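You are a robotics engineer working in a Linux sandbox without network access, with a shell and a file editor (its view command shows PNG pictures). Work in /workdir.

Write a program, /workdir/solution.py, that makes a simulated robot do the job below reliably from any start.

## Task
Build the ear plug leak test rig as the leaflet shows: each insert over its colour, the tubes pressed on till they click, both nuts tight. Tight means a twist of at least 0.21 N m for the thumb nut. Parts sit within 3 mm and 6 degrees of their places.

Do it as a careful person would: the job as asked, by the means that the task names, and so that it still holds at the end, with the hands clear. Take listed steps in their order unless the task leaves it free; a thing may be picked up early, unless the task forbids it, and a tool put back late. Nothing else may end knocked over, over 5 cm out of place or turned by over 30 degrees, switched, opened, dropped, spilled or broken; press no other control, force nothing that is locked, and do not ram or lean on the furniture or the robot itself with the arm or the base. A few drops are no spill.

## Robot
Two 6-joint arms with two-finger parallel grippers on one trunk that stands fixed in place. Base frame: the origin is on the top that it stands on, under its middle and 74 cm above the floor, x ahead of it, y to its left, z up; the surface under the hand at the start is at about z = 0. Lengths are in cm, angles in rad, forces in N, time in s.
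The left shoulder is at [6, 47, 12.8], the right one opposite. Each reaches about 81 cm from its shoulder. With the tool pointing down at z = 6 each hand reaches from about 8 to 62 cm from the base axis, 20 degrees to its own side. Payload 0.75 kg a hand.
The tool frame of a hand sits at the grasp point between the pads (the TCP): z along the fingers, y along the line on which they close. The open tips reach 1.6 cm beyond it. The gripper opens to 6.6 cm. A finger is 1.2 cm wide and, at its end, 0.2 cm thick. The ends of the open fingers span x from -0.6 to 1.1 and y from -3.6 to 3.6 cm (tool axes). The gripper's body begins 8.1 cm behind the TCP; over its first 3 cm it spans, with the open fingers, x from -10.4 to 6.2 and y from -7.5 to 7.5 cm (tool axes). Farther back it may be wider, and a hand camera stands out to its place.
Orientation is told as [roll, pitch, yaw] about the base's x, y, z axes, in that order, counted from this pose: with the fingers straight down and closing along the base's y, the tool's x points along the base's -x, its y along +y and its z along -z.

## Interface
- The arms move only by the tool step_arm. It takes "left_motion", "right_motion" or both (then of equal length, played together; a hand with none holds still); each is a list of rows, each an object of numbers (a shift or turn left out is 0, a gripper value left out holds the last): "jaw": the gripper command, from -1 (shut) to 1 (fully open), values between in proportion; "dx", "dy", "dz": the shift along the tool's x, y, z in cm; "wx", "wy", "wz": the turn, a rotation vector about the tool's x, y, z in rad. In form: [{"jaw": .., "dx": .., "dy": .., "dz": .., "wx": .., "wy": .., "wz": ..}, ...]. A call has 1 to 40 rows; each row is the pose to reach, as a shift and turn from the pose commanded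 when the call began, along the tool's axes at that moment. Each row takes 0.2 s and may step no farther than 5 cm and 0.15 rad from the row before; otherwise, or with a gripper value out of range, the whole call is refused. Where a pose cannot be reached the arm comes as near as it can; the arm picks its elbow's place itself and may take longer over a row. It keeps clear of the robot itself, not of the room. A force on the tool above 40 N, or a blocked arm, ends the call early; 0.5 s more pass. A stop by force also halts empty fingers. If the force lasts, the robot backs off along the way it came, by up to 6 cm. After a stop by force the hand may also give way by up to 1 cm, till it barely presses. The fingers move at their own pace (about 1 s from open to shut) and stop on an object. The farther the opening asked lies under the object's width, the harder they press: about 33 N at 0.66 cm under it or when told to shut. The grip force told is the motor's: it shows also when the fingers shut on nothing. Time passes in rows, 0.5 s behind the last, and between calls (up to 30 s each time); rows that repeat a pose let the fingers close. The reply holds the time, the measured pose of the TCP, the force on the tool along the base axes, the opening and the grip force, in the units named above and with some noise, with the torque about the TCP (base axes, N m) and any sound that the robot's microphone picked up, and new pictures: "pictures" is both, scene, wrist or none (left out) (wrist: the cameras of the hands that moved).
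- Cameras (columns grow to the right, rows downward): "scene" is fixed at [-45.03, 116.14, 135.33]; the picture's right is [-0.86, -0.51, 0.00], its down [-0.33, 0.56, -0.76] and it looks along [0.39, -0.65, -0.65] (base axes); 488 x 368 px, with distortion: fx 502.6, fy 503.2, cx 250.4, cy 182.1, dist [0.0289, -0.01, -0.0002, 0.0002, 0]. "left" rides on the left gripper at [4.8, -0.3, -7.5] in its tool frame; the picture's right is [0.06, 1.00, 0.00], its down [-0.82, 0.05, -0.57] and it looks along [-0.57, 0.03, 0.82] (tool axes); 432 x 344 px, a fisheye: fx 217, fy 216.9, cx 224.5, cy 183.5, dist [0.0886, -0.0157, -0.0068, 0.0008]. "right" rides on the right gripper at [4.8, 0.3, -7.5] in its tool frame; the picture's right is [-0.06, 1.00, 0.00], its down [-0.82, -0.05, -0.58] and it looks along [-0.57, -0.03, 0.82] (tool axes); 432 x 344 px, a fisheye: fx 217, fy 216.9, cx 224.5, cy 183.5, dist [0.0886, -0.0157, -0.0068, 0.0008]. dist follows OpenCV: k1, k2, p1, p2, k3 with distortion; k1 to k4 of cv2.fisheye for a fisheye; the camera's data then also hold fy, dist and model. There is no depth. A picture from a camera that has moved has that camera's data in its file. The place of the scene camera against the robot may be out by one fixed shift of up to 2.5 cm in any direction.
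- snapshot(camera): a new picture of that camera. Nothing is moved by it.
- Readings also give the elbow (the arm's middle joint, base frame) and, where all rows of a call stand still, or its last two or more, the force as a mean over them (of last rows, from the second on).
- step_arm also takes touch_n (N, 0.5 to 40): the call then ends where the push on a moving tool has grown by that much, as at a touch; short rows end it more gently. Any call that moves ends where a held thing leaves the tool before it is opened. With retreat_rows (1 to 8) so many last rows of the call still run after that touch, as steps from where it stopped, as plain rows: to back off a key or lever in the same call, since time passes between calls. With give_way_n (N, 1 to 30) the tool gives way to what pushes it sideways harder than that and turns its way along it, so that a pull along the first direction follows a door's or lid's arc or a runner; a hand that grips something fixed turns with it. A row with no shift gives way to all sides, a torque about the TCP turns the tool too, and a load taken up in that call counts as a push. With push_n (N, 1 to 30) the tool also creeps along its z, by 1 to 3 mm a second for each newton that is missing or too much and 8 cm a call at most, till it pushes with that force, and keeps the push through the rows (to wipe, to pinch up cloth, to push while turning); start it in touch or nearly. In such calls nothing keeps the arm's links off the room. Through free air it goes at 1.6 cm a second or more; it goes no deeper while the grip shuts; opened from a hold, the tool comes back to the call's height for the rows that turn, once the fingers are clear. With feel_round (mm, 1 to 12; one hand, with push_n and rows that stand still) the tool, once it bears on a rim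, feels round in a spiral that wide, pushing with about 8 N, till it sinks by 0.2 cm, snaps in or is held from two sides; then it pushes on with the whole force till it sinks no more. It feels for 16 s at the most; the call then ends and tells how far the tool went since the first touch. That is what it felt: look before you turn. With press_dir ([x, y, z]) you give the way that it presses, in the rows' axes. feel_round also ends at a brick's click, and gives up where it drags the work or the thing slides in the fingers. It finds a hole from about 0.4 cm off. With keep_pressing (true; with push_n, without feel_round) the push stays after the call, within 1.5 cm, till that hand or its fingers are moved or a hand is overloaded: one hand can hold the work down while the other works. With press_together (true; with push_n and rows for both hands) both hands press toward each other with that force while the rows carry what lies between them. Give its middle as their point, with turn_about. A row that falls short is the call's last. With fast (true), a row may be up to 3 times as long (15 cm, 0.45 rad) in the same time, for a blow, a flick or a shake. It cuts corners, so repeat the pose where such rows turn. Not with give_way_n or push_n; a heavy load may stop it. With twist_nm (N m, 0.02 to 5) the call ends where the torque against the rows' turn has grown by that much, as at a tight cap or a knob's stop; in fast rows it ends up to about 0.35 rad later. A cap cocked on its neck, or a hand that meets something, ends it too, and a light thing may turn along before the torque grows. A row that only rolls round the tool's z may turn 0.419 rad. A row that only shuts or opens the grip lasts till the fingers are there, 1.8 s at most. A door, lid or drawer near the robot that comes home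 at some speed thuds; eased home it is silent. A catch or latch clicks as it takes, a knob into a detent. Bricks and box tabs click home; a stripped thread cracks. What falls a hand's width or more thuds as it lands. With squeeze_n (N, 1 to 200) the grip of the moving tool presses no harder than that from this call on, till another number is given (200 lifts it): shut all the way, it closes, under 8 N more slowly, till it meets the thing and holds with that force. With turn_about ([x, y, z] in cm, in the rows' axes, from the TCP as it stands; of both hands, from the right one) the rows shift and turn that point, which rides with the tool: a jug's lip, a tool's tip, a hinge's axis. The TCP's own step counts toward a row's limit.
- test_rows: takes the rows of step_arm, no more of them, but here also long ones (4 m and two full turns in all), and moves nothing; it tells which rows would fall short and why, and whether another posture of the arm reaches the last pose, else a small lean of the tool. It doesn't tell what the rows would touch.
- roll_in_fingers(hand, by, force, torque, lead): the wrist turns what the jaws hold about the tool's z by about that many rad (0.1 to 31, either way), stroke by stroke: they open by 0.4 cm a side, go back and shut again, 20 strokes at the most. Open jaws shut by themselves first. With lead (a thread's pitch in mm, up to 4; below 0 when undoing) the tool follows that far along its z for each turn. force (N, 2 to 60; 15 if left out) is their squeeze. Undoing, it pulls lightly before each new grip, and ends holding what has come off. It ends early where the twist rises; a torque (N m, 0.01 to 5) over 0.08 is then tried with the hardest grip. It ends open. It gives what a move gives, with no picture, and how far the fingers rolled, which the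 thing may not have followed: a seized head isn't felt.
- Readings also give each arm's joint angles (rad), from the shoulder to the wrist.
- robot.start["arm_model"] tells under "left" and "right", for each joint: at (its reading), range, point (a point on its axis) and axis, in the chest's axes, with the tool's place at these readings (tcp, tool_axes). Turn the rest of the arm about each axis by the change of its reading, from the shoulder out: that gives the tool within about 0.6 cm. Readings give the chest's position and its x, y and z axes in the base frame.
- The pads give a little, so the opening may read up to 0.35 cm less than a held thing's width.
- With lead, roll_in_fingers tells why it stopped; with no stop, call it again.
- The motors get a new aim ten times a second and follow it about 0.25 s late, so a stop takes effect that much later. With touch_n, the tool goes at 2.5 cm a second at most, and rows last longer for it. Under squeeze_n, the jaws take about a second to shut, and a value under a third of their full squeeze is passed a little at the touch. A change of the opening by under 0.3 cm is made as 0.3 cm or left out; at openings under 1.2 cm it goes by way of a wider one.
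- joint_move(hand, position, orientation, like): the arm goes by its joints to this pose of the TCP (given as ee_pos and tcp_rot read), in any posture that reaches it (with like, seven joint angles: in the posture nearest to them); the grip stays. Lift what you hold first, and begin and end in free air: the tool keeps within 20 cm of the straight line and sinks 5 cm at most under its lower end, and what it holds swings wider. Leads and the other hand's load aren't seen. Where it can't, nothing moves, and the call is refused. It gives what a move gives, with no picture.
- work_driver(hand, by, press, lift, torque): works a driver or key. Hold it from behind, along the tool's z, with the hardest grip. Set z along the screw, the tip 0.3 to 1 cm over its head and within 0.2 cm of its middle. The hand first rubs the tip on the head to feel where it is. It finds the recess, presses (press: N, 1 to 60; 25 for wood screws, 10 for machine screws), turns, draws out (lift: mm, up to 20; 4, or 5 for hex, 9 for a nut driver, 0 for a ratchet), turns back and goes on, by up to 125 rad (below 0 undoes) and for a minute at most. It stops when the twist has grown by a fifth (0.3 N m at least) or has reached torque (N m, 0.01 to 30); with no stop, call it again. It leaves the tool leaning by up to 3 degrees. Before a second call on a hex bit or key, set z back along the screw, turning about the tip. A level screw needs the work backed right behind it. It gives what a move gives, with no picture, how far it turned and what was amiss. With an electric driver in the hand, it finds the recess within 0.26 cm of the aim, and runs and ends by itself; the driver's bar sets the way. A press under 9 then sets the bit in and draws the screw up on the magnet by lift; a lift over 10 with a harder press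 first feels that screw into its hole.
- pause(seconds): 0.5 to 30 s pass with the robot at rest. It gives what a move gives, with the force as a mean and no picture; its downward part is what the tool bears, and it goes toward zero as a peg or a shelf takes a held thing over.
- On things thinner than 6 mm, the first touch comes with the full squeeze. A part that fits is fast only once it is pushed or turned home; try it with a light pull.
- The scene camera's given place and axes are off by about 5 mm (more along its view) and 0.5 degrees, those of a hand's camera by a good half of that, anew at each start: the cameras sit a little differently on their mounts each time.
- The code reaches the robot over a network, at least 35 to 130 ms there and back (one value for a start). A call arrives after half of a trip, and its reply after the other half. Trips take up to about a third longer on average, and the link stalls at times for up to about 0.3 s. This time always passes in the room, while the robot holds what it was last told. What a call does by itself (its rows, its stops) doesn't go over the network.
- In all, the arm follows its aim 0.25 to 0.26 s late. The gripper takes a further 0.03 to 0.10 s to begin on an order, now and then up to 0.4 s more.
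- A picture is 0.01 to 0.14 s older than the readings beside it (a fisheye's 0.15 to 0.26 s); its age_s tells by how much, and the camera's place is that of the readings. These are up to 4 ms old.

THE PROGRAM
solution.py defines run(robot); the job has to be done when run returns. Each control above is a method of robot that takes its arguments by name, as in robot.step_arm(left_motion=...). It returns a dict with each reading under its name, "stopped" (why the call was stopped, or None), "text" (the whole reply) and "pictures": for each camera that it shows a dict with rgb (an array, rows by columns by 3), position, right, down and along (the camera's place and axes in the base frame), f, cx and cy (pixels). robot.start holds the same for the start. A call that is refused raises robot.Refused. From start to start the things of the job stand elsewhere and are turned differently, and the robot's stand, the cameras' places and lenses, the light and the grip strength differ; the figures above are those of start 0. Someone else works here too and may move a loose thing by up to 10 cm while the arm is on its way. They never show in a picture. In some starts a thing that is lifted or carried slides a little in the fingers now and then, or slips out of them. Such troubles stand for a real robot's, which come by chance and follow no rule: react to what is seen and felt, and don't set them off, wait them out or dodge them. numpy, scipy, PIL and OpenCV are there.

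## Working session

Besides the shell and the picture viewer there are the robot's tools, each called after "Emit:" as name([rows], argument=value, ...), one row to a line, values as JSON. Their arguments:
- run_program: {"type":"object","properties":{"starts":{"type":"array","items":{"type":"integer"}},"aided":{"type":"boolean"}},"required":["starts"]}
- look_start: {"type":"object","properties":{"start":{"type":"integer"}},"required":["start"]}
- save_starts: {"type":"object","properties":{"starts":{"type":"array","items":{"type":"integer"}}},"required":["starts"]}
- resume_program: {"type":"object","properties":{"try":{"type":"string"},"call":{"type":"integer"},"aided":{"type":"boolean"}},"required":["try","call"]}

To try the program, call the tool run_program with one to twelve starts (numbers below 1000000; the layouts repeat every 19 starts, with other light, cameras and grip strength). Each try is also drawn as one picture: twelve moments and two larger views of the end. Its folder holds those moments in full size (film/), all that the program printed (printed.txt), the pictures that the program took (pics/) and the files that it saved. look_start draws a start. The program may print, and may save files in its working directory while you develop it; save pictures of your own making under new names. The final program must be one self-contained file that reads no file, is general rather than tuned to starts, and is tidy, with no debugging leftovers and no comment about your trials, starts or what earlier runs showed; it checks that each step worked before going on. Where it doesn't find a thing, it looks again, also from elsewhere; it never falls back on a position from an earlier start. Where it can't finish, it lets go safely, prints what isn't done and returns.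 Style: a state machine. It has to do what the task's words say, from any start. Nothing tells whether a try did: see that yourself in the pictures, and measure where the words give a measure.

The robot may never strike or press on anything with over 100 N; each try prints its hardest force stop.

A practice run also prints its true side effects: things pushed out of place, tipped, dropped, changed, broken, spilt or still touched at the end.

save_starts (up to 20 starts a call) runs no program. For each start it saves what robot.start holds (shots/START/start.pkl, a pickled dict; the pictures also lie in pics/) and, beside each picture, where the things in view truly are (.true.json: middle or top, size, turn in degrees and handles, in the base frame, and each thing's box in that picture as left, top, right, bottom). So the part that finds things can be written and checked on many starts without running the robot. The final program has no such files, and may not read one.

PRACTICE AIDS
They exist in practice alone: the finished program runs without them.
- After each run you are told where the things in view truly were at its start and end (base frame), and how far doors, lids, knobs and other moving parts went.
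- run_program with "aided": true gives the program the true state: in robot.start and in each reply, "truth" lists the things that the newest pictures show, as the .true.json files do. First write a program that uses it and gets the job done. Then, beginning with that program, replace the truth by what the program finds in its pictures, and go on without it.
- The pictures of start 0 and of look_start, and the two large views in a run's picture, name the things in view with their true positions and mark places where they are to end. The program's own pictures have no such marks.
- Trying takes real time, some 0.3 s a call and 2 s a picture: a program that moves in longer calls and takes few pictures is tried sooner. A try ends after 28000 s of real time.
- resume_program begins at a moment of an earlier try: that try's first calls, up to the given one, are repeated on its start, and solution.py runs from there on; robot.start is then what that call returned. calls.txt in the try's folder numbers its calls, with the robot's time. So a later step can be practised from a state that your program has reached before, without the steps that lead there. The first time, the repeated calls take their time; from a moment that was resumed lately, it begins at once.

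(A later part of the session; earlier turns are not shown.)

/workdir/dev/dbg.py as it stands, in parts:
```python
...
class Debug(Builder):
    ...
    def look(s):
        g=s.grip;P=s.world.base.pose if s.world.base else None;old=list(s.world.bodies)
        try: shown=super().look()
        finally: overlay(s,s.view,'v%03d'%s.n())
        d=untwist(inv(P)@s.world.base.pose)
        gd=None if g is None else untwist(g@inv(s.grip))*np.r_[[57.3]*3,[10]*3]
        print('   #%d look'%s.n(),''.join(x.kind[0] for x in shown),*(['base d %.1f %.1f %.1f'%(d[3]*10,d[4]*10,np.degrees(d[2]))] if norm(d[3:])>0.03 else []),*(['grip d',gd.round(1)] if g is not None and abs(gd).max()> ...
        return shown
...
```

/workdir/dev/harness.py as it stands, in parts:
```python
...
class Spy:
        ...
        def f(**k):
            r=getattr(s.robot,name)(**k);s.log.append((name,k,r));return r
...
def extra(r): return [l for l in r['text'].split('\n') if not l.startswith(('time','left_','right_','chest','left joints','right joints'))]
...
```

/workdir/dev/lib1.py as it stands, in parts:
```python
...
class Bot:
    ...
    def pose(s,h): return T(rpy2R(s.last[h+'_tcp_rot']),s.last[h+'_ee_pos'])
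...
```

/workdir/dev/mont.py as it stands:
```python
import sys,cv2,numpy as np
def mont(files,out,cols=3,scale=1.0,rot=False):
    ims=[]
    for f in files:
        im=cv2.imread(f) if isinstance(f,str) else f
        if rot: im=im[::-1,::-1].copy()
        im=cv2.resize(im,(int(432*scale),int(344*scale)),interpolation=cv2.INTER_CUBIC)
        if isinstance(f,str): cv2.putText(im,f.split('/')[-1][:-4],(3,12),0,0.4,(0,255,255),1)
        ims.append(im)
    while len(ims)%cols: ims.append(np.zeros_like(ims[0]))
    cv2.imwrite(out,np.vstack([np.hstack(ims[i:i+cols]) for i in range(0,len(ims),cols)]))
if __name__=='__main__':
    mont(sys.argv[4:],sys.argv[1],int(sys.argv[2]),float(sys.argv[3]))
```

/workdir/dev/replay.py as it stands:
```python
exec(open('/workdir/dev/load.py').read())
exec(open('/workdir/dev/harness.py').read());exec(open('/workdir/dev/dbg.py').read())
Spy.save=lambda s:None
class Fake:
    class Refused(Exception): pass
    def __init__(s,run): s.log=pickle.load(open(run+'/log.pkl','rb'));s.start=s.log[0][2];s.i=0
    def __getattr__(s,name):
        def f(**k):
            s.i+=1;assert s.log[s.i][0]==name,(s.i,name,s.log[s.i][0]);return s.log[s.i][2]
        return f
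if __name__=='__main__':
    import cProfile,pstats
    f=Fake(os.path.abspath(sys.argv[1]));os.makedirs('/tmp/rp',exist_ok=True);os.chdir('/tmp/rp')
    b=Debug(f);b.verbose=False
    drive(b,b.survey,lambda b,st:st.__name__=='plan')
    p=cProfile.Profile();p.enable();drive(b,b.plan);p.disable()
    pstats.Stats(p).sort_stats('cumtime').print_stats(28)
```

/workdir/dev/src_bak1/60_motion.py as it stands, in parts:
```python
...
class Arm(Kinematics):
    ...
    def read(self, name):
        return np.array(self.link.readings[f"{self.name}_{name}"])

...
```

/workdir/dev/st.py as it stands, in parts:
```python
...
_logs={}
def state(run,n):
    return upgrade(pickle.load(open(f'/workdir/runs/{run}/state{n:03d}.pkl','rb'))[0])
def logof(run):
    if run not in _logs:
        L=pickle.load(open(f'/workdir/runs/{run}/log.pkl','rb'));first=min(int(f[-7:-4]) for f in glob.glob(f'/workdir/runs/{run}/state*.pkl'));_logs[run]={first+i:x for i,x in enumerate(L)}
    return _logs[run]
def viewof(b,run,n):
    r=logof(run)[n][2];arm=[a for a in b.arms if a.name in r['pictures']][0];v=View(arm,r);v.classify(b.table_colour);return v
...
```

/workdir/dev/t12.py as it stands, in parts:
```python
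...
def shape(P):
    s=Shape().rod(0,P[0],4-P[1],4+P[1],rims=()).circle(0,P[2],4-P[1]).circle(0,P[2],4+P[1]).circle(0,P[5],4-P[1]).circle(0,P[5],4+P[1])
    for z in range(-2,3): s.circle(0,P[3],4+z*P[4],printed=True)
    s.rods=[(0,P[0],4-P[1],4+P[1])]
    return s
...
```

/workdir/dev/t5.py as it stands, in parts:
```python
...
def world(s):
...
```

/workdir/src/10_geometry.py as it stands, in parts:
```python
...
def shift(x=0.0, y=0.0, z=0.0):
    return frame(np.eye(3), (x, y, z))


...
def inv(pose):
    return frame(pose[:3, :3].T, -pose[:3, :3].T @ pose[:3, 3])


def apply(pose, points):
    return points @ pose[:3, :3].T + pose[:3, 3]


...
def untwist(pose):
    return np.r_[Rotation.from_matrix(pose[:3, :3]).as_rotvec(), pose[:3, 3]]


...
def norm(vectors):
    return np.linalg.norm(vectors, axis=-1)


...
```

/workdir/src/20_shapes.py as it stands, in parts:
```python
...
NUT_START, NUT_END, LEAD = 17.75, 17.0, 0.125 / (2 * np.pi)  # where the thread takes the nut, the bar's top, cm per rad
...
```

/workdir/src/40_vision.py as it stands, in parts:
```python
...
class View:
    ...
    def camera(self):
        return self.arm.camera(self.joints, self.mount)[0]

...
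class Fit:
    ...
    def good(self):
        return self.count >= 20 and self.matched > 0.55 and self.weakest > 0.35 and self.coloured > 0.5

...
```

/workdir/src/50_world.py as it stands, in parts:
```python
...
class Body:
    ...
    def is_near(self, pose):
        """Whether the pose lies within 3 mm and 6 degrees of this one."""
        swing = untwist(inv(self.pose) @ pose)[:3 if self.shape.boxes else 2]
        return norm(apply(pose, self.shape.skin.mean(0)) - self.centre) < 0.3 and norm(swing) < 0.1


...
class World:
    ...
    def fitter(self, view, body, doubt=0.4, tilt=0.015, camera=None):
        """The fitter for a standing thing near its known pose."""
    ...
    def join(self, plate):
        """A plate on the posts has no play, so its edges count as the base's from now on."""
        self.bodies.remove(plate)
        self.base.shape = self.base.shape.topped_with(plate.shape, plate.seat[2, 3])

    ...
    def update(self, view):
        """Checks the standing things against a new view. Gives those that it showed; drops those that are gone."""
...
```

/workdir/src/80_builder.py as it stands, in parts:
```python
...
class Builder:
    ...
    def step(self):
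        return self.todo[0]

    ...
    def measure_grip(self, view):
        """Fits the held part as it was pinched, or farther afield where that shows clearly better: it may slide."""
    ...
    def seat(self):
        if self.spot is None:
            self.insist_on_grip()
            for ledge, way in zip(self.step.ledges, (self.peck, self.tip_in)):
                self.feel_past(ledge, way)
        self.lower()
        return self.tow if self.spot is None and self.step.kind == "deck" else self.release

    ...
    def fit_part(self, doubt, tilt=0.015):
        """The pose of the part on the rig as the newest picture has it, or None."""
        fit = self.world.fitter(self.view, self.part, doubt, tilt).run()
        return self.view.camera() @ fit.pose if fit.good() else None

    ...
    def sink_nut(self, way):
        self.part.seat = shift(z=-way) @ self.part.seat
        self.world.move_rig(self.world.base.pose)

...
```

View /workdir/dev/m.png

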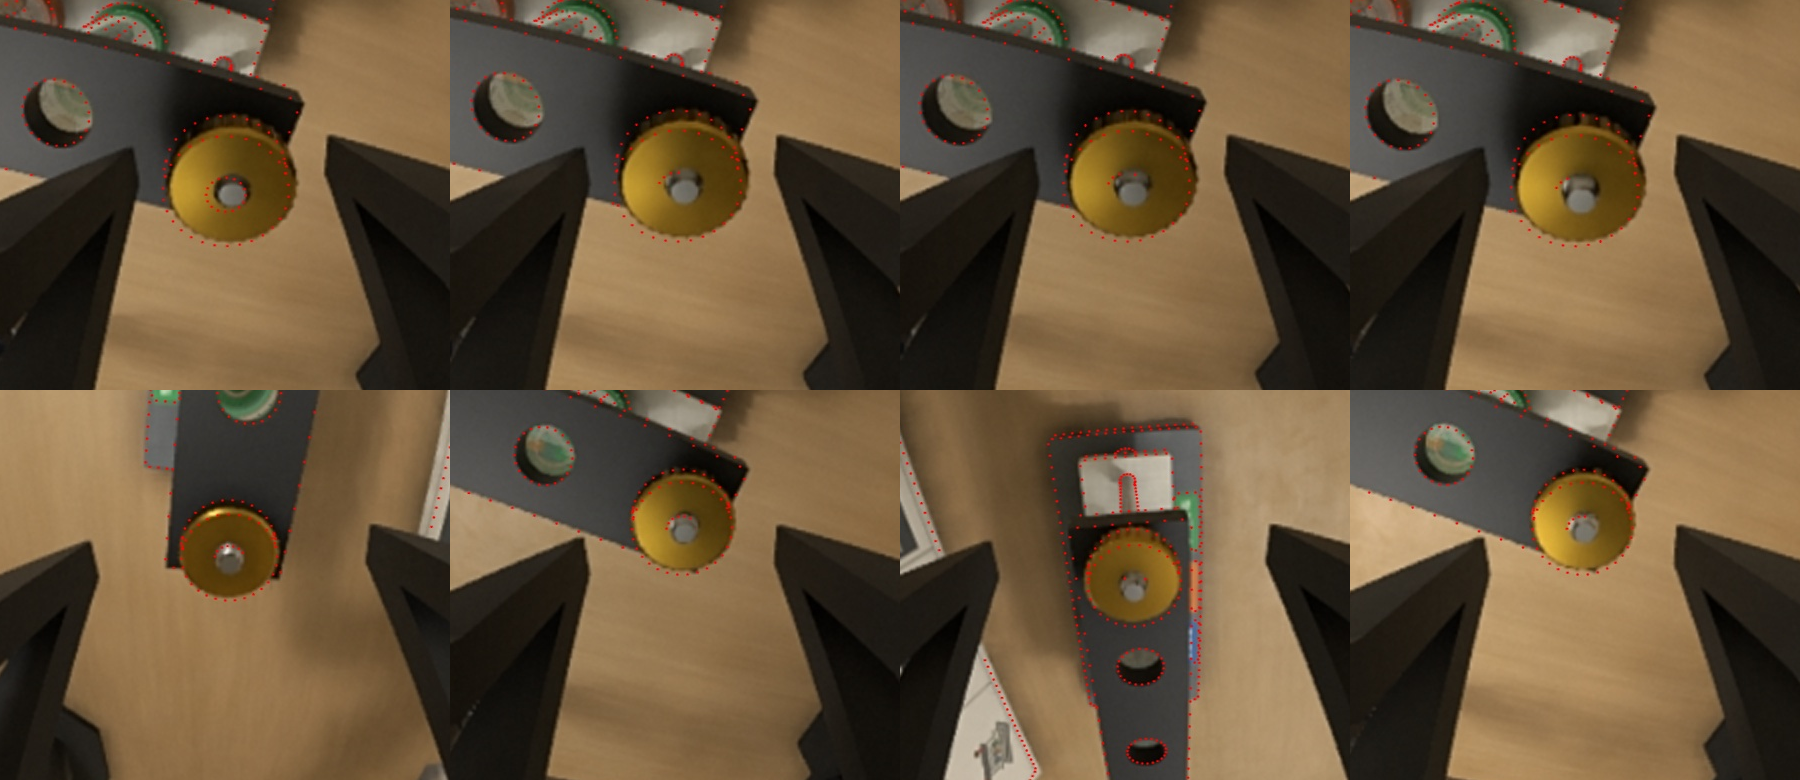

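```bash
cd /workdir && cat > dev/q6.py <<'E'
exec(open('/workdir/dev/st.py').read())
def states(run):
    return [(int(w[0][1:]),w[2]) for w in (l.split() for l in open(f'/workdir/runs/{run}/log.txt')) if len(w)>2 and w[0][0]=='#' and w[1][0]=='t' and '/' in w[1]]
import re as _re
def states(run):
    return [(int(a),b) for a,b in _re.findall(r'#(\d+) t\d+/\d+ (\w+)',open(f'/workdir/runs/{run}/log.txt').read())]
if __name__=='__main__':
  for run in sys.argv[1:]:
    S=states(run);L=logof(run)
    for (s,nm),(e,_) in zip(S,S[1:]):
        if nm not in('run_down','tighten'): continue
        b=state(run,s);o=[];ang=0;prev=None
        if nm=='tighten': b.part=min([x for x in b.world.bodies if x.kind=='nut'],key=lambda x:norm((x.seat-b.step.seat)[:3,3]))
        for n in range(s+1,e+1):
            r=L[n][2];arm=[a for a in b.arms if a.name+'_motion' in L[n][1] or L[n][1].get('hand')==a.name][0];b.arm=arm;b.link.readings.update(r)
            if prev is not None and arm.squeezing and prev[1]: d=arm.spun-prev[0];ang+=d;b.sink_nut(LEAD*d)
            prev=arm.spun,arm.squeezing
            if r.get('pictures') and nm=='run_down':
                b.view=viewof(b,run,n);b.world.update(b.view);p=b.fit_part(0.3)
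                o.append('--' if p is None else '%.0f'%((p[2,3]-b.part.pose[2,3])*100))
        print(run[-2:],nm[:3],b.step.seat[0,3],'%.1f rad'%ang,' '.join(o))
        if run.endswith('40') and s>660: break
    _logs.clear()
E
python dev/q6.py 046_start40 046_start38 046_start44 046_start46 046_start47 046_start48 045_start23
```

```text
40 run -9.8 34.9 rad 12 -0 1 5 3 8 3
40 run 9.8 39.9 rad 36 3 3 9 6 8 3 10
40 run 9.8 0.0 rad -6
38 run -9.8 29.9 rad -7 -1 -5 -9 -3 -6 -1
38 run 9.8 34.9 rad 17 5 7 10 1 4 5
38 tig 9.8 4.1 rad 
38 tig -9.8 3.6 rad 
38 tig 9.8 0.3 rad 
44 run -9.8 34.9 rad 7 3 4 7 12 8 9
44 run 9.8 34.9 rad -12 -2 -1 4 7 5 6
44 tig 9.8 3.5 rad 
44 tig -9.8 4.6 rad 
44 tig 9.8 0.3 rad 
46 run -9.8 34.9 rad 5 2 1 4 7 4 8
46 run 9.8 34.9 rad 12 -2 2 6 8 8 7
46 tig 9.8 3.6 rad 
46 tig -9.8 4.5 rad 
46 tig 9.8 0.1 rad 
47 run -9.8 34.9 rad 1 -9 -2 -3 -2 2 -3
47 run 9.8 34.9 rad 14 -2 -1 4 8 -4 2
47 tig 9.8 3.5 rad 
47 tig -9.8 4.1 rad 
47 tig 9.8 0.3 rad 
48 run -9.8 34.9 rad 10 1 4 5 5 2 3
48 run 9.8 34.9 rad 12 -5 -1 2 3 3 4
48 tig 9.8 3.2 rad 
48 tig -9.8 5.0 rad 
48 tig 9.8 0.1 rad 
23 run -9.8 34.9 rad 7 6 4 5 9 11 38
23 run 9.8 34.9 rad 8 0 2 5 9 6 5
23 tig 9.8 3.1 rad 
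23 tig -9.8 4.8 rad 
23 tig 9.8 0.1 rad 
```

```bash
cd /workdir && grep -n "" runs/046_start43/log.txt | sed -n '/advance fit the green insert/,$p' | cut -d: -f2- | cut -c1-150 | head -64
```

```text
#221 t587/506 advance fit the green insert at x = 5.2
#221 t587/506 plan fit the tube at x = -5.2
#221 t587/506 look_ahead fit the tube at x = -5.2
#221 t587/510 choose fit the tube at x = -5.2
    right [ 35.67 -37.34   1.55] cost 0.8 1.2 tilt -58 h 5.5 3.4 
#221 t587/514 approach fit the tube at x = -5.2
   #225 look t
#225 t609/524 grasp fit the tube at x = -5.2
   #233 look  grip d [ 0.4 -0.1 -0.  -0.1  1.  -0.8]
#233 t627/535 carry fit the tube at x = -5.2
   #235 look blt miss [[-0.54, -0.57, 3.24]] Fz -1.5
   #237 look bt miss [[-0.37, 1.28, 3.36]] Fz 1.0
#237 t641/547 seat fit the tube at x = -5.2
   #246 look bbtt miss [[-0.01, 0.3, 0.51]] Fz -0.3
   #248 look bbtt miss [[-0.33, 0.4, 0.24]] Fz 0.2
#250 t660/573 release fit the tube at x = -5.2
   #253 look lt
#253 t666/578 plan fit the tube at x = -5.2
#253 t666/578 check fit the tube at x = -5.2
#253 t666/579 press fit the tube at x = -5.2
   #255 look blttn
   #267 step_arm  heard: snap
   push 21 [-0.  -0.3 -2.5] [-1.5 -3.3 18.1] 2.58
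#273 t702/608 advance fit the tube at x = -5.2
#273 t702/608 plan fit the tube at x = 0.0
#273 t702/608 look_ahead fit the tube at x = 0.0
#273 t702/610 choose fit the tube at x = 0.0
    right [ 39.24 -10.39   1.55] cost 1.1 0.6 tilt 79 h 5.5 5.5 [13.53  2.3 ]
#273 t702/613 approach fit the tube at x = 0.0
   #276 look bltt
#276 t715/620 grasp fit the tube at x = 0.0
   #284 look bt grip d [ 0.6  0.1 -0.1  0.9  1.2  1.1]
#284 t735/635 carry fit the tube at x = 0.0
   #286 look bn miss [[-0.72, -0.09, 5.13]] Fz -0.2
#286 t743/644 seat fit the tube at x = 0.0
#292 t759/658 release fit the tube at x = 0.0
   #295 look bnt
#295 t766/664 plan fit the tube at x = 0.0
#295 t766/664 look_ahead fit the tube at x = 0.0
#295 t766/667 choose fit the tube at x = 0.0
    left [12.05  6.11  1.55] cost 0.8 2.1 tilt -58 h 5.5 6.4 
#295 t766/669 approach fit the tube at x = 0.0
   #299 look nnt
#299 t790/685 grasp fit the tube at x = 0.0
   #307 look n grip d [-0.4 -0.5 -0.   0.8  0.6 -0.2]
#307 t810/698 carry fit the tube at x = 0.0
   #310 look 
#310 t821/709 find_rig fit the tube at x = 0.0
   #312 look bln base d 0.1 -7.1 0.5
   #315 look blbtnn base d -0.7 8.8 -0.5 grip d [-0.  -1.3  0.   1.2 -0.   0.2]
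   #317 look blt base d 0.1 -0.5 -0.0 GONE Body(kind='nut', tone='brass', pose=array([[ 0.99,  0.12,  0.  , 23.51],
       [-0.12,  0.99,  0.  , 17.86],
       [ 0.  ,  0.  ,  1.  ,  0.  ],
       [ 0.  ,  0.  ,  0.  ,  1.  ]]), seat=None, sightings=[])
   #319 look lbtn
SETBACK Setback (fit the tube at x = 0.0): the base is nowhere to be seen
#319 t860/746 recover fit the tube at x = 0.0
   #320 look lbtn
#320 t862/748 plan fit the tube at x = 0.0
#320 t862/748 reroute fit the tube at x = 0.0
    left [12.05  6.15  1.55] cost 0.8 1.9 tilt -57 h 5.5 6.4 
#320 t862/749 carry fit the tube at x = 0.0
   #323 look  grip d [ 0.   1.2 -0.  -0.9  0.2 -0.2]
#323 t874/759 find_rig fit the tube at x = 0.0
```

```bash
cd /workdir && sed -i "s/''.join(x.kind\[0\] for x in shown)/''.join('B' if x.kind=='base' else x.kind[0] for x in shown)/" dev/dbg.py; grep -n "" runs/046_start43/log.txt | sed -n '/#343 t.* recover/,$p' | cut -d: -f2- | cut -c1-150 | head -24; cd runs/046_start43 && python ../../dev/mont.py ../../dev/m.png 3 1.4 v310.jpg v312.jpg v315.jpg v317.jpg v319.jpg v323.jpg
```

```text
#343 t963/849 recover fit the tube at x = 0.0
   #344 look lbtn
#344 t965/852 plan fit the tube at x = 0.0
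#344 t965/852 reroute fit the tube at x = 0.0
    left [12.05  6.15  1.55] cost 0.8 1.8 tilt -57 h 5.5 6.4 
#344 t965/853 carry fit the tube at x = 0.0
   #347 look b grip d [ 0.1  1.3  0.  -1.   0.1 -0.2]
   #349 look n miss [[-0.3, -0.32, 6.59]] Fz 1.8 GONE Body(kind='bar', tone='grey', pose=array([[ -0.99,   0.16,   0.  ,  10.93],
       [ -0.16,  -0.99,   0.  , -18.73],
       [  0.  ,   0.  ,   1.  ,   0.  ],
       [  0.  ,   0.  ,   0.  ,   1.  ]]), seat=None, sightings=[])
#349 t982/870 seat fit the tube at x = 0.0
   #356 look n miss [[0.44, -1.03, 0.45]] Fz 0.2
#357 t995/889 release fit the tube at x = 0.0
   #360 look n
#360 t1001/895 plan fit the tube at x = 0.0
#360 t1001/895 check fit the tube at x = 0.0
   #363 look blt
   #366 look bl
   #369 look bl
SETBACK Setback (fit the tube at x = 0.0): the part is not in its place
#369 t1026/917 recover fit the tube at x = 0.0
   #371 look blt
#371 t1030/920 plan fit the tube at x = 0.0
```

View /workdir/dev/m.png

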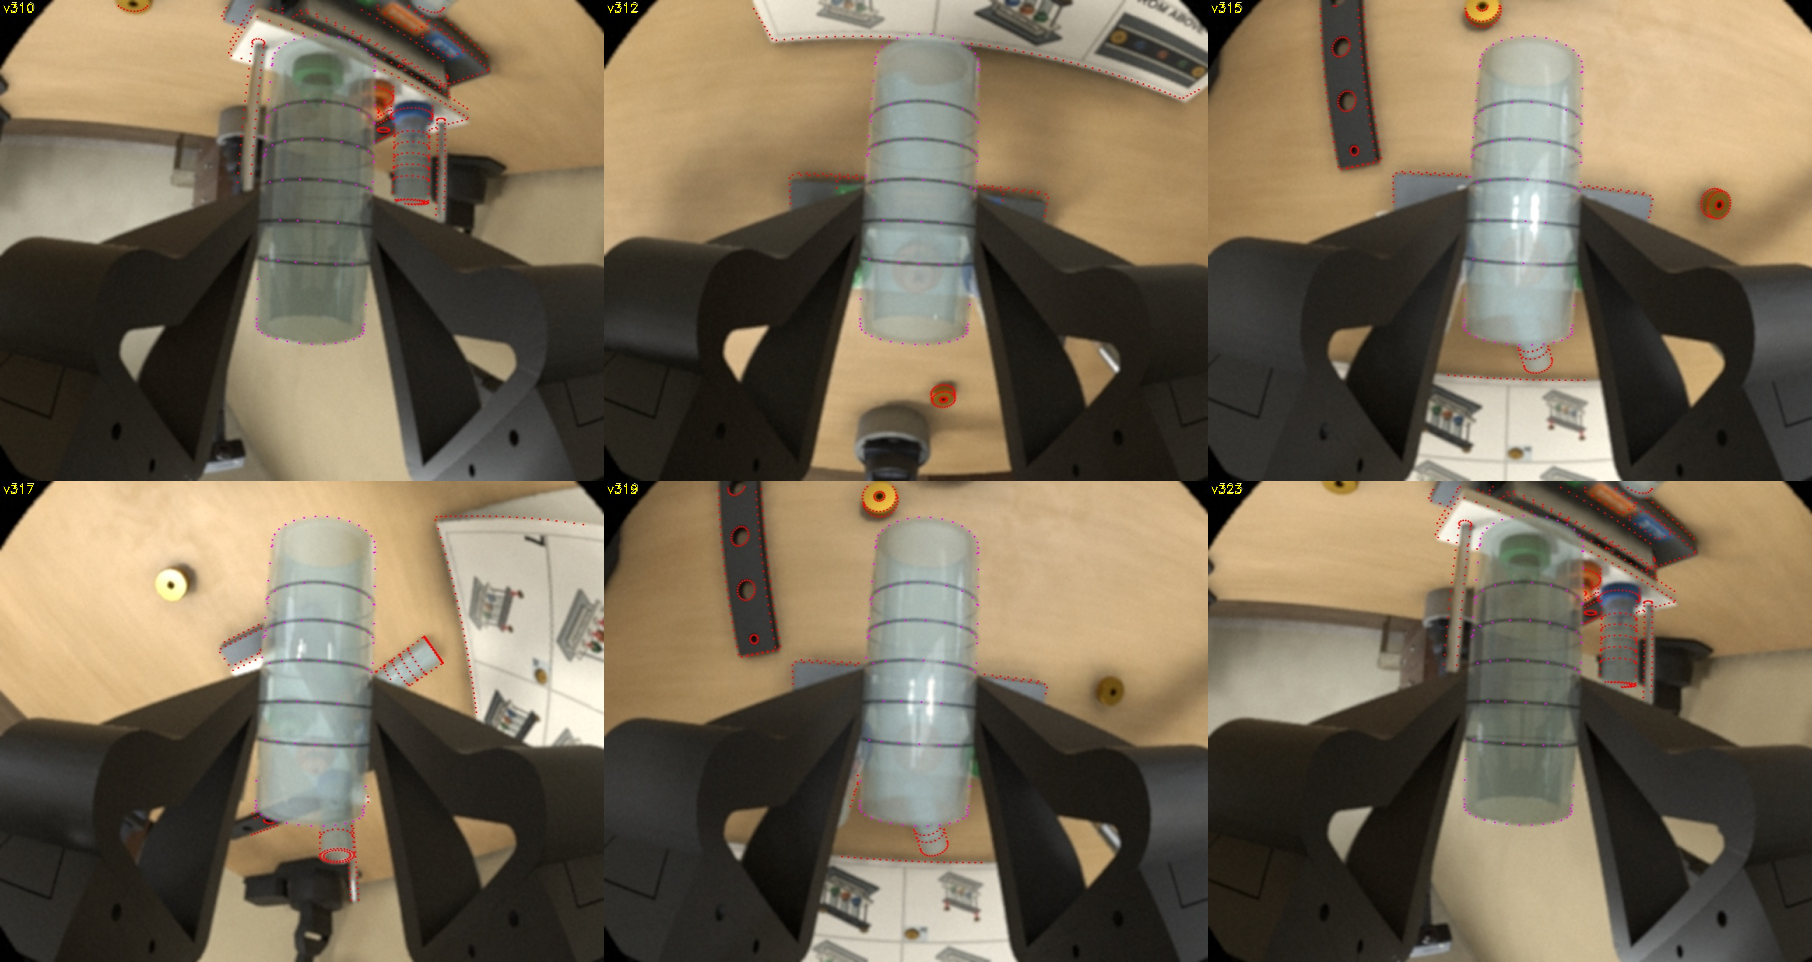

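```bash
cd /workdir && cat > dev/q7.py <<'E'
exec(open('/workdir/dev/q6.py').read().split("if __name__=='__main__':\n  for run")[0])
def at(run,n):
    s=max(x for x,_ in states(run) if x<n);b=state(run,s);v=viewof(b,run,n);b.link.readings.update(logof(run)[n][2]);b.view=v;b.arm=v.arm
    if b.grip is not None: b.measure_grip(v)
    return b,v
def desc(f): return 'n%d m%.2f w%.2f c%.2f'%(f.count,f.matched,f.weakest,f.coloured)
E
cat > dev/q.py <<'E'
exec(open('/workdir/dev/q7.py').read())
run='046_start43';ims=[]
for n in(310,312,315,323,347):
    b,v=at(run,n);F=b.world.fitter(v,b.world.base);f=F.run();print(n,desc(f),untwist(inv(F.guess)@f.pose).round(2))
L=logof(run)
for n in range(349,361):
    r=L[n][2];print(n,L[n][0][:5],r['left_ee_pos'],r['left_force'],r['left_gripper_width'],extra(r))
E
python dev/q.py; cd runs/046_start43 && python ../../dev/mont.py ../../dev/m.png 3 1.4 v347.jpg v349.jpg v356.jpg v360.jpg v363.jpg v366.jpg
```

```text
310 n246 m0.84 w0.79 c0.33 [ 0.    0.01  0.   -0.29  0.07  0.31]
312 n53 m0.57 w0.52 c0.71 [ 0.01  0.    0.01 -0.   -0.67  0.  ]
315 n44 m1.00 w0.75 c0.85 [-0.01  0.    0.   -0.06  0.16  0.1 ]
323 n245 m0.84 w0.80 c0.38 [ 0.    0.   -0.   -0.19 -0.05  0.29]
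347 n171 m0.84 w0.80 c0.57 [ 0.01  0.    0.   -0.12  0.09  0.18]
349 step_ [28.23, -0.43, 19.73] [2.1, -3.2, 1.8] 3.05 []
350 step_ [28.19, -0.35, 14.78] [2.1, -1.4, 2.1] 3.05 []
351 joint [28.18, -0.5, 14.37] [1.2, -0.7, 2.2] 3.05 []
352 joint [28.2, -0.44, 14.29] [3.8, -3.7, -1.1] 3.05 []
353 joint [28.2, -0.44, 14.25] [4.1, -3.8, 0.8] 3.05 []
354 joint [28.2, -0.52, 13.9] [1.1, -1.2, 2.5] 3.05 []
355 joint [28.2, -0.53, 13.77] [-0.7, 1.0, 1.8] 3.05 []
356 step_ [28.2, -0.54, 13.75] [1.8, -1.0, 0.2] 3.05 []
357 step_ [28.17, -0.54, 13.36] [4.1, -2.2, 5.0] 3.05 []
358 step_ [28.16, -0.56, 13.26] [3.2, -2.6, -0.5] 4.75 []
359 step_ [28.37, -0.49, 19.12] [-4.8, 3.9, -2.8] 4.75 []
360 step_ [28.36, -0.5, 19.17] [-2.6, 3.3, -3.5] 4.75 []
```

View /workdir/dev/m.png

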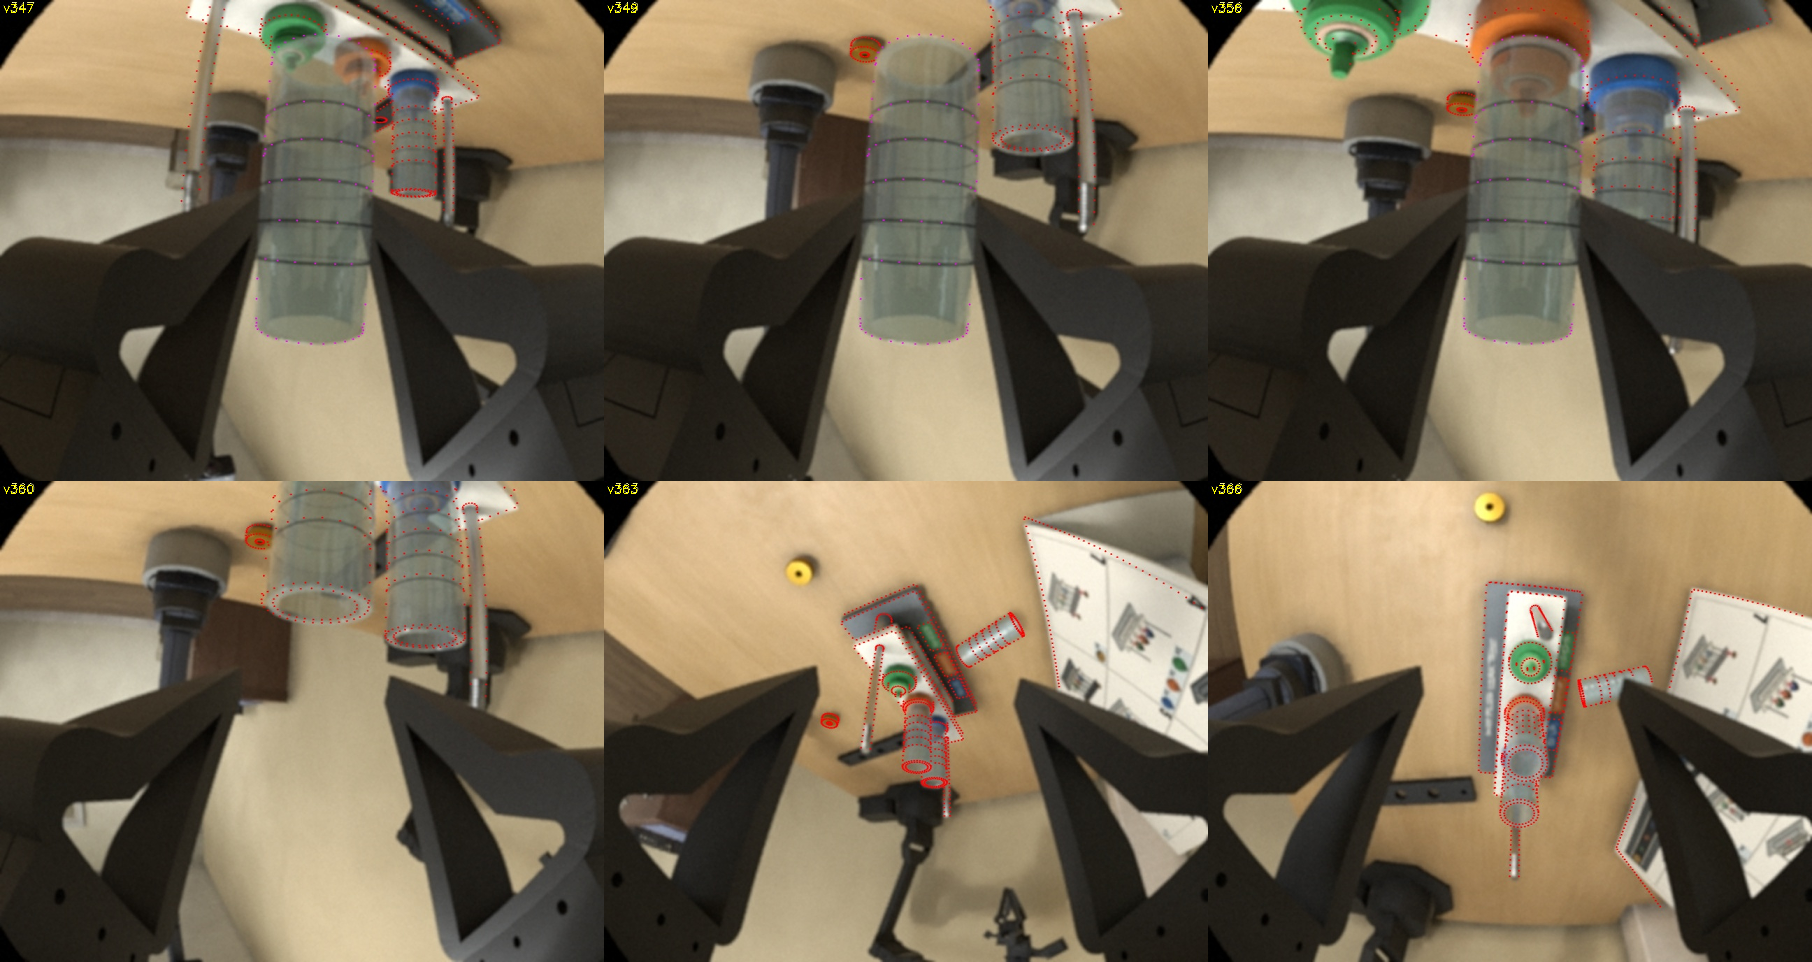

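```bash
cd /workdir && cat > dev/q.py <<'E'
exec(open('/workdir/dev/q7.py').read())
for run in sys.argv[1:]:
    S=states(run);L=logof(run);o={}
    for (s,nm),(e,_) in zip(S,S[1:]):
        if nm not in('check','press') or (run.endswith('43') and s>365): continue
        for n in ([s] if nm=='check' else [])+[n for n in range(s+1,e+1) if L[n][2].get('pictures')]:
            b=state(run,s);b.view=v=viewof(b,run,n);k=b.part.kind
            F=b.world.fitter(v,b.part,0.2,0.03);f=F.run();d=v.camera()@f.pose
            t='%d/%d/%d/%d%s'%(f.count,f.matched*100,f.weakest*100,f.coloured*100,'' if f.good() else '!')+('' if b.part.is_near(d) else ' far%.0f'%(10*norm(apply(d,b.part.shape.skin.mean(0))-b.part.centre)))
            if k=='tube' and b.step.seat[0,3]<5:
                g=b.world.fitter(v,Body('tube','grey',b.world.base.pose@shift(5.2,0,8)),0.2,0.03).run();t+=' (%d/%d/%d/%d)'%(g.count,g.matched*100,g.weakest*100,g.coloured*100)
            o.setdefault(k,[]).append(t)
    print(run[-2:],*['\n   '+k+' '+'  '.join(v) for k,v in o.items()]);_logs.clear()
E
(python dev/q.py 046_start43 046_start38 046_start40 046_start44 >/tmp/a.txt 2>&1 & python dev/q.py 046_start46 046_start47 046_start48 > /tmp/b.txt 2>&1; wait); cat /tmp/a.txt /tmp/b.txt
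```

```text
43 
   deck 0/0/0/0! 
   insert 0/0/0/0!  0/0/0/0!  46/82/73/95 
   tube 160/55/47/94 (147/19/19/30)  135/81/67/94 (0/0/0/0)  153/60/56/91 far3 (154/18/17/45)  97/85/78/1! (70/22/22/0)  160/42/39/76! (159/29/31/5)  154/51/43/92! (153/27/25/46)  159/50/46/83! (159/33/31/4)
38 
   deck 0/0/0/0! 
   insert 92/90/81/83  133/90/81/84  99/86/75/97 
   tube 0/0/0/0! (153/10/11/32)  123/73/55/42! (0/0/0/0)  154/81/78/78 (78/20/24/22)  146/67/59/92 (151/22/25/46)  147/63/55/51 (47/42/31/0)  147/68/61/85 (119/15/16/65)  66/84/74/38!  119/72/57/66  147/66/62/81 
   nut 0/0/0/0!  65/81/70/95  66/72/50/94
40 
   deck 0/0/0/0! 
   insert 89/79/68/82  0/0/0/0!  0/0/0/0! 
   tube 77/59/51/86 (153/7/11/41)  121/85/77/82 (0/0/0/0)  141/63/54/90 (152/28/28/60)  87/81/72/6! (68/23/28/0)  148/72/59/66 (154/11/13/4)  147/65/55/45! (101/29/9/17)  76/52/44/41!  154/74/69/79  147/65/56/81 far3 
   nut 0/0/0/0!  65/80/50/95  67/65/40/94  52/78/67/95  57/64/60/94  55/83/68/86  52/86/76/94  58/67/60/94  54/70/60/94  56/82/67/94 far3  54/77/60/94 far4  58/79/70/94 far3  55/74/60/94 far4
44 
   deck 0/0/0/0! 
   insert 0/0/0/0!  0/0/0/0!  0/0/0/0! 
   tube 0/0/0/0! (112/27/28/27)  137/76/64/89 (0/0/0/0)  147/65/64/90 (0/0/0/0)  146/58/55/65 (100/34/28/45)  146/56/52/80 (60/36/30/21)  74/81/63/91  147/68/56/85 
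   nut 0/0/0/0!  66/75/70/93  67/67/40/95
46 
   tray 111/96/75/91 
   insert 0/0/0/0!  95/73/69/97  100/84/75/85 
   tube 154/69/53/97 (153/11/14/37)  146/59/53/89 (0/0/0/0)  152/65/55/95 (0/0/0/0)  97/78/68/0! (72/19/21/0)  155/60/59/55 (160/12/10/13)  142/66/53/36! (120/63/36/15)  70/80/66/19!  154/70/58/83  147/67/56/81 
   nut 0/0/0/0!  65/92/70/95  66/86/50/95
47 
   deck 225/86/75/92 
   insert 58/72/69/90  45/55/52/70  36/86/63/92 
   tube 0/0/0/0! (147/12/12/38)  132/81/71/86 (0/0/0/0)  147/64/56/90 (154/22/19/51)  92/80/77/26! (69/15/14/0)  145/75/69/68 (147/14/14/11)  147/64/59/48! (123/63/40/14)  66/74/65/69  147/68/62/83 far4 
   nut 0/0/0/0!  66/84/40/95  65/89/70/95
48 
   deck 172/99/75/80 
   insert 93/73/68/95  0/0/0/0!  85/89/83/85 
   tube 0/0/0/0! (140/39/40/33)  130/87/73/40! (0/0/0/0)  137/85/76/86 (147/36/33/34)  147/61/59/90 far4 (155/21/18/50)  146/63/60/51 (102/40/40/18)  148/67/62/58 far3 (65/32/30/21)  79/86/69/10!  159/80/71/80  147/72/63/85 
   bar 0/0/0/0! 
   nut 66/84/60/95  67/71/40/94
```

```bash
cd /workdir && grep -n "" runs/046_start47/log.txt | sed -n '/advance fit the bar/,$p' | cut -d: -f2- | cut -c1-110 | grep -v "plan\|  \[\|recover\|choose" | head -44; grep -A6 "approach fit the tube" runs/046_start47/log.txt | head -8 | cut -c1-100; cd runs/046_start47; python ../../dev/mont.py ../../dev/m.png 3 1.4 v263.jpg v528.jpg v533.jpg v543.jpg v568.jpg v584.jpg
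```

```text
#435 t1077/966 advance fit the bar at x = 0.0
    left [12.44 12.61  0.83] cost 0.5 0.9 tilt -0 h 5.5 2.25 
#435 t1077/969 approach fit the nut at x = -9.8
   #439 look bn
#439 t1095/978 grasp fit the nut at x = -9.8
   #447 look n grip d [-0.1 -0.1  0.2  0.4 -1.2 -0. ]
#447 t1112/991 carry fit the nut at x = -9.8
   #449 look bln miss [[-0.92, 0.02, 2.16]] Fz -0.8
   #451 look bln miss [[-0.54, 0.81, 2.24]] Fz -4.3
#451 t1122/1001 seat fit the nut at x = -9.8
   #459 look bln miss [[-0.31, 0.64, 0.85]] Fz -5.5
#460 t1134/1017 release fit the nut at x = -9.8
   #463 look bln
#463 t1140/1021 check fit the nut at x = -9.8
#463 t1140/1022 run_down fit the nut at x = -9.8
   #467 look bln
0.04    #477 look bln
0.03    #485 look bln
0.03    #495 look bln
0.07    #503 look bln
0.06    #508 look bln
0.03    #516 look bln
0.03 #525 t1260/1148 advance fit the nut at x = -9.8
    left [-1.79  7.7   0.83] cost 1.7 2.7 tilt 34 h 5.5 2.25 
#525 t1260/1149 approach fit the nut at x = 9.8
   #528 look 
SETBACK Setback (fit the nut at x = 9.8): the part is not where it was
   #530 look 
#530 t1275/1159 search fit the nut at x = 9.8
    left [-1.7   7.73  0.83] cost 1.7 2.7 tilt 34 h 5.5 2.25 
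#530 t1275/1162 approach fit the nut at x = 9.8
   #533 look 
SETBACK Setback (fit the nut at x = 9.8): the part is not where it was
   #535 look 
#535 t1287/1169 search fit the nut at x = 9.8
   #539 look 
    left [-1.63  7.49  0.83] cost 6.0 2.7 tilt 34 h 8.5 2.25 
#539 t1301/1179 approach fit the nut at x = 9.8
   #543 look b
SETBACK Setback (fit the nut at x = 9.8): the part is not where it was
   #545 look b
#545 t1320/1188 search fit the nut at x = 9.8
    left [-1.7   7.71  0.83] cost 7.7 2.7 tilt 34 h 5.5 2.25 
#545 t1320/1190 approach fit the nut at x = 9.8
#204 t531/466 approach fit the tube at x = -5.2
   #208 look t
#208 t551/477 grasp fit the tube at x = -5.2
   #216 look 
#216 t569/489 carry fit the tube at x = -5.2
   #218 look btn
   #220 look nn miss [[0.35, -0.59, 3.36]] Fz -0.9
--
```

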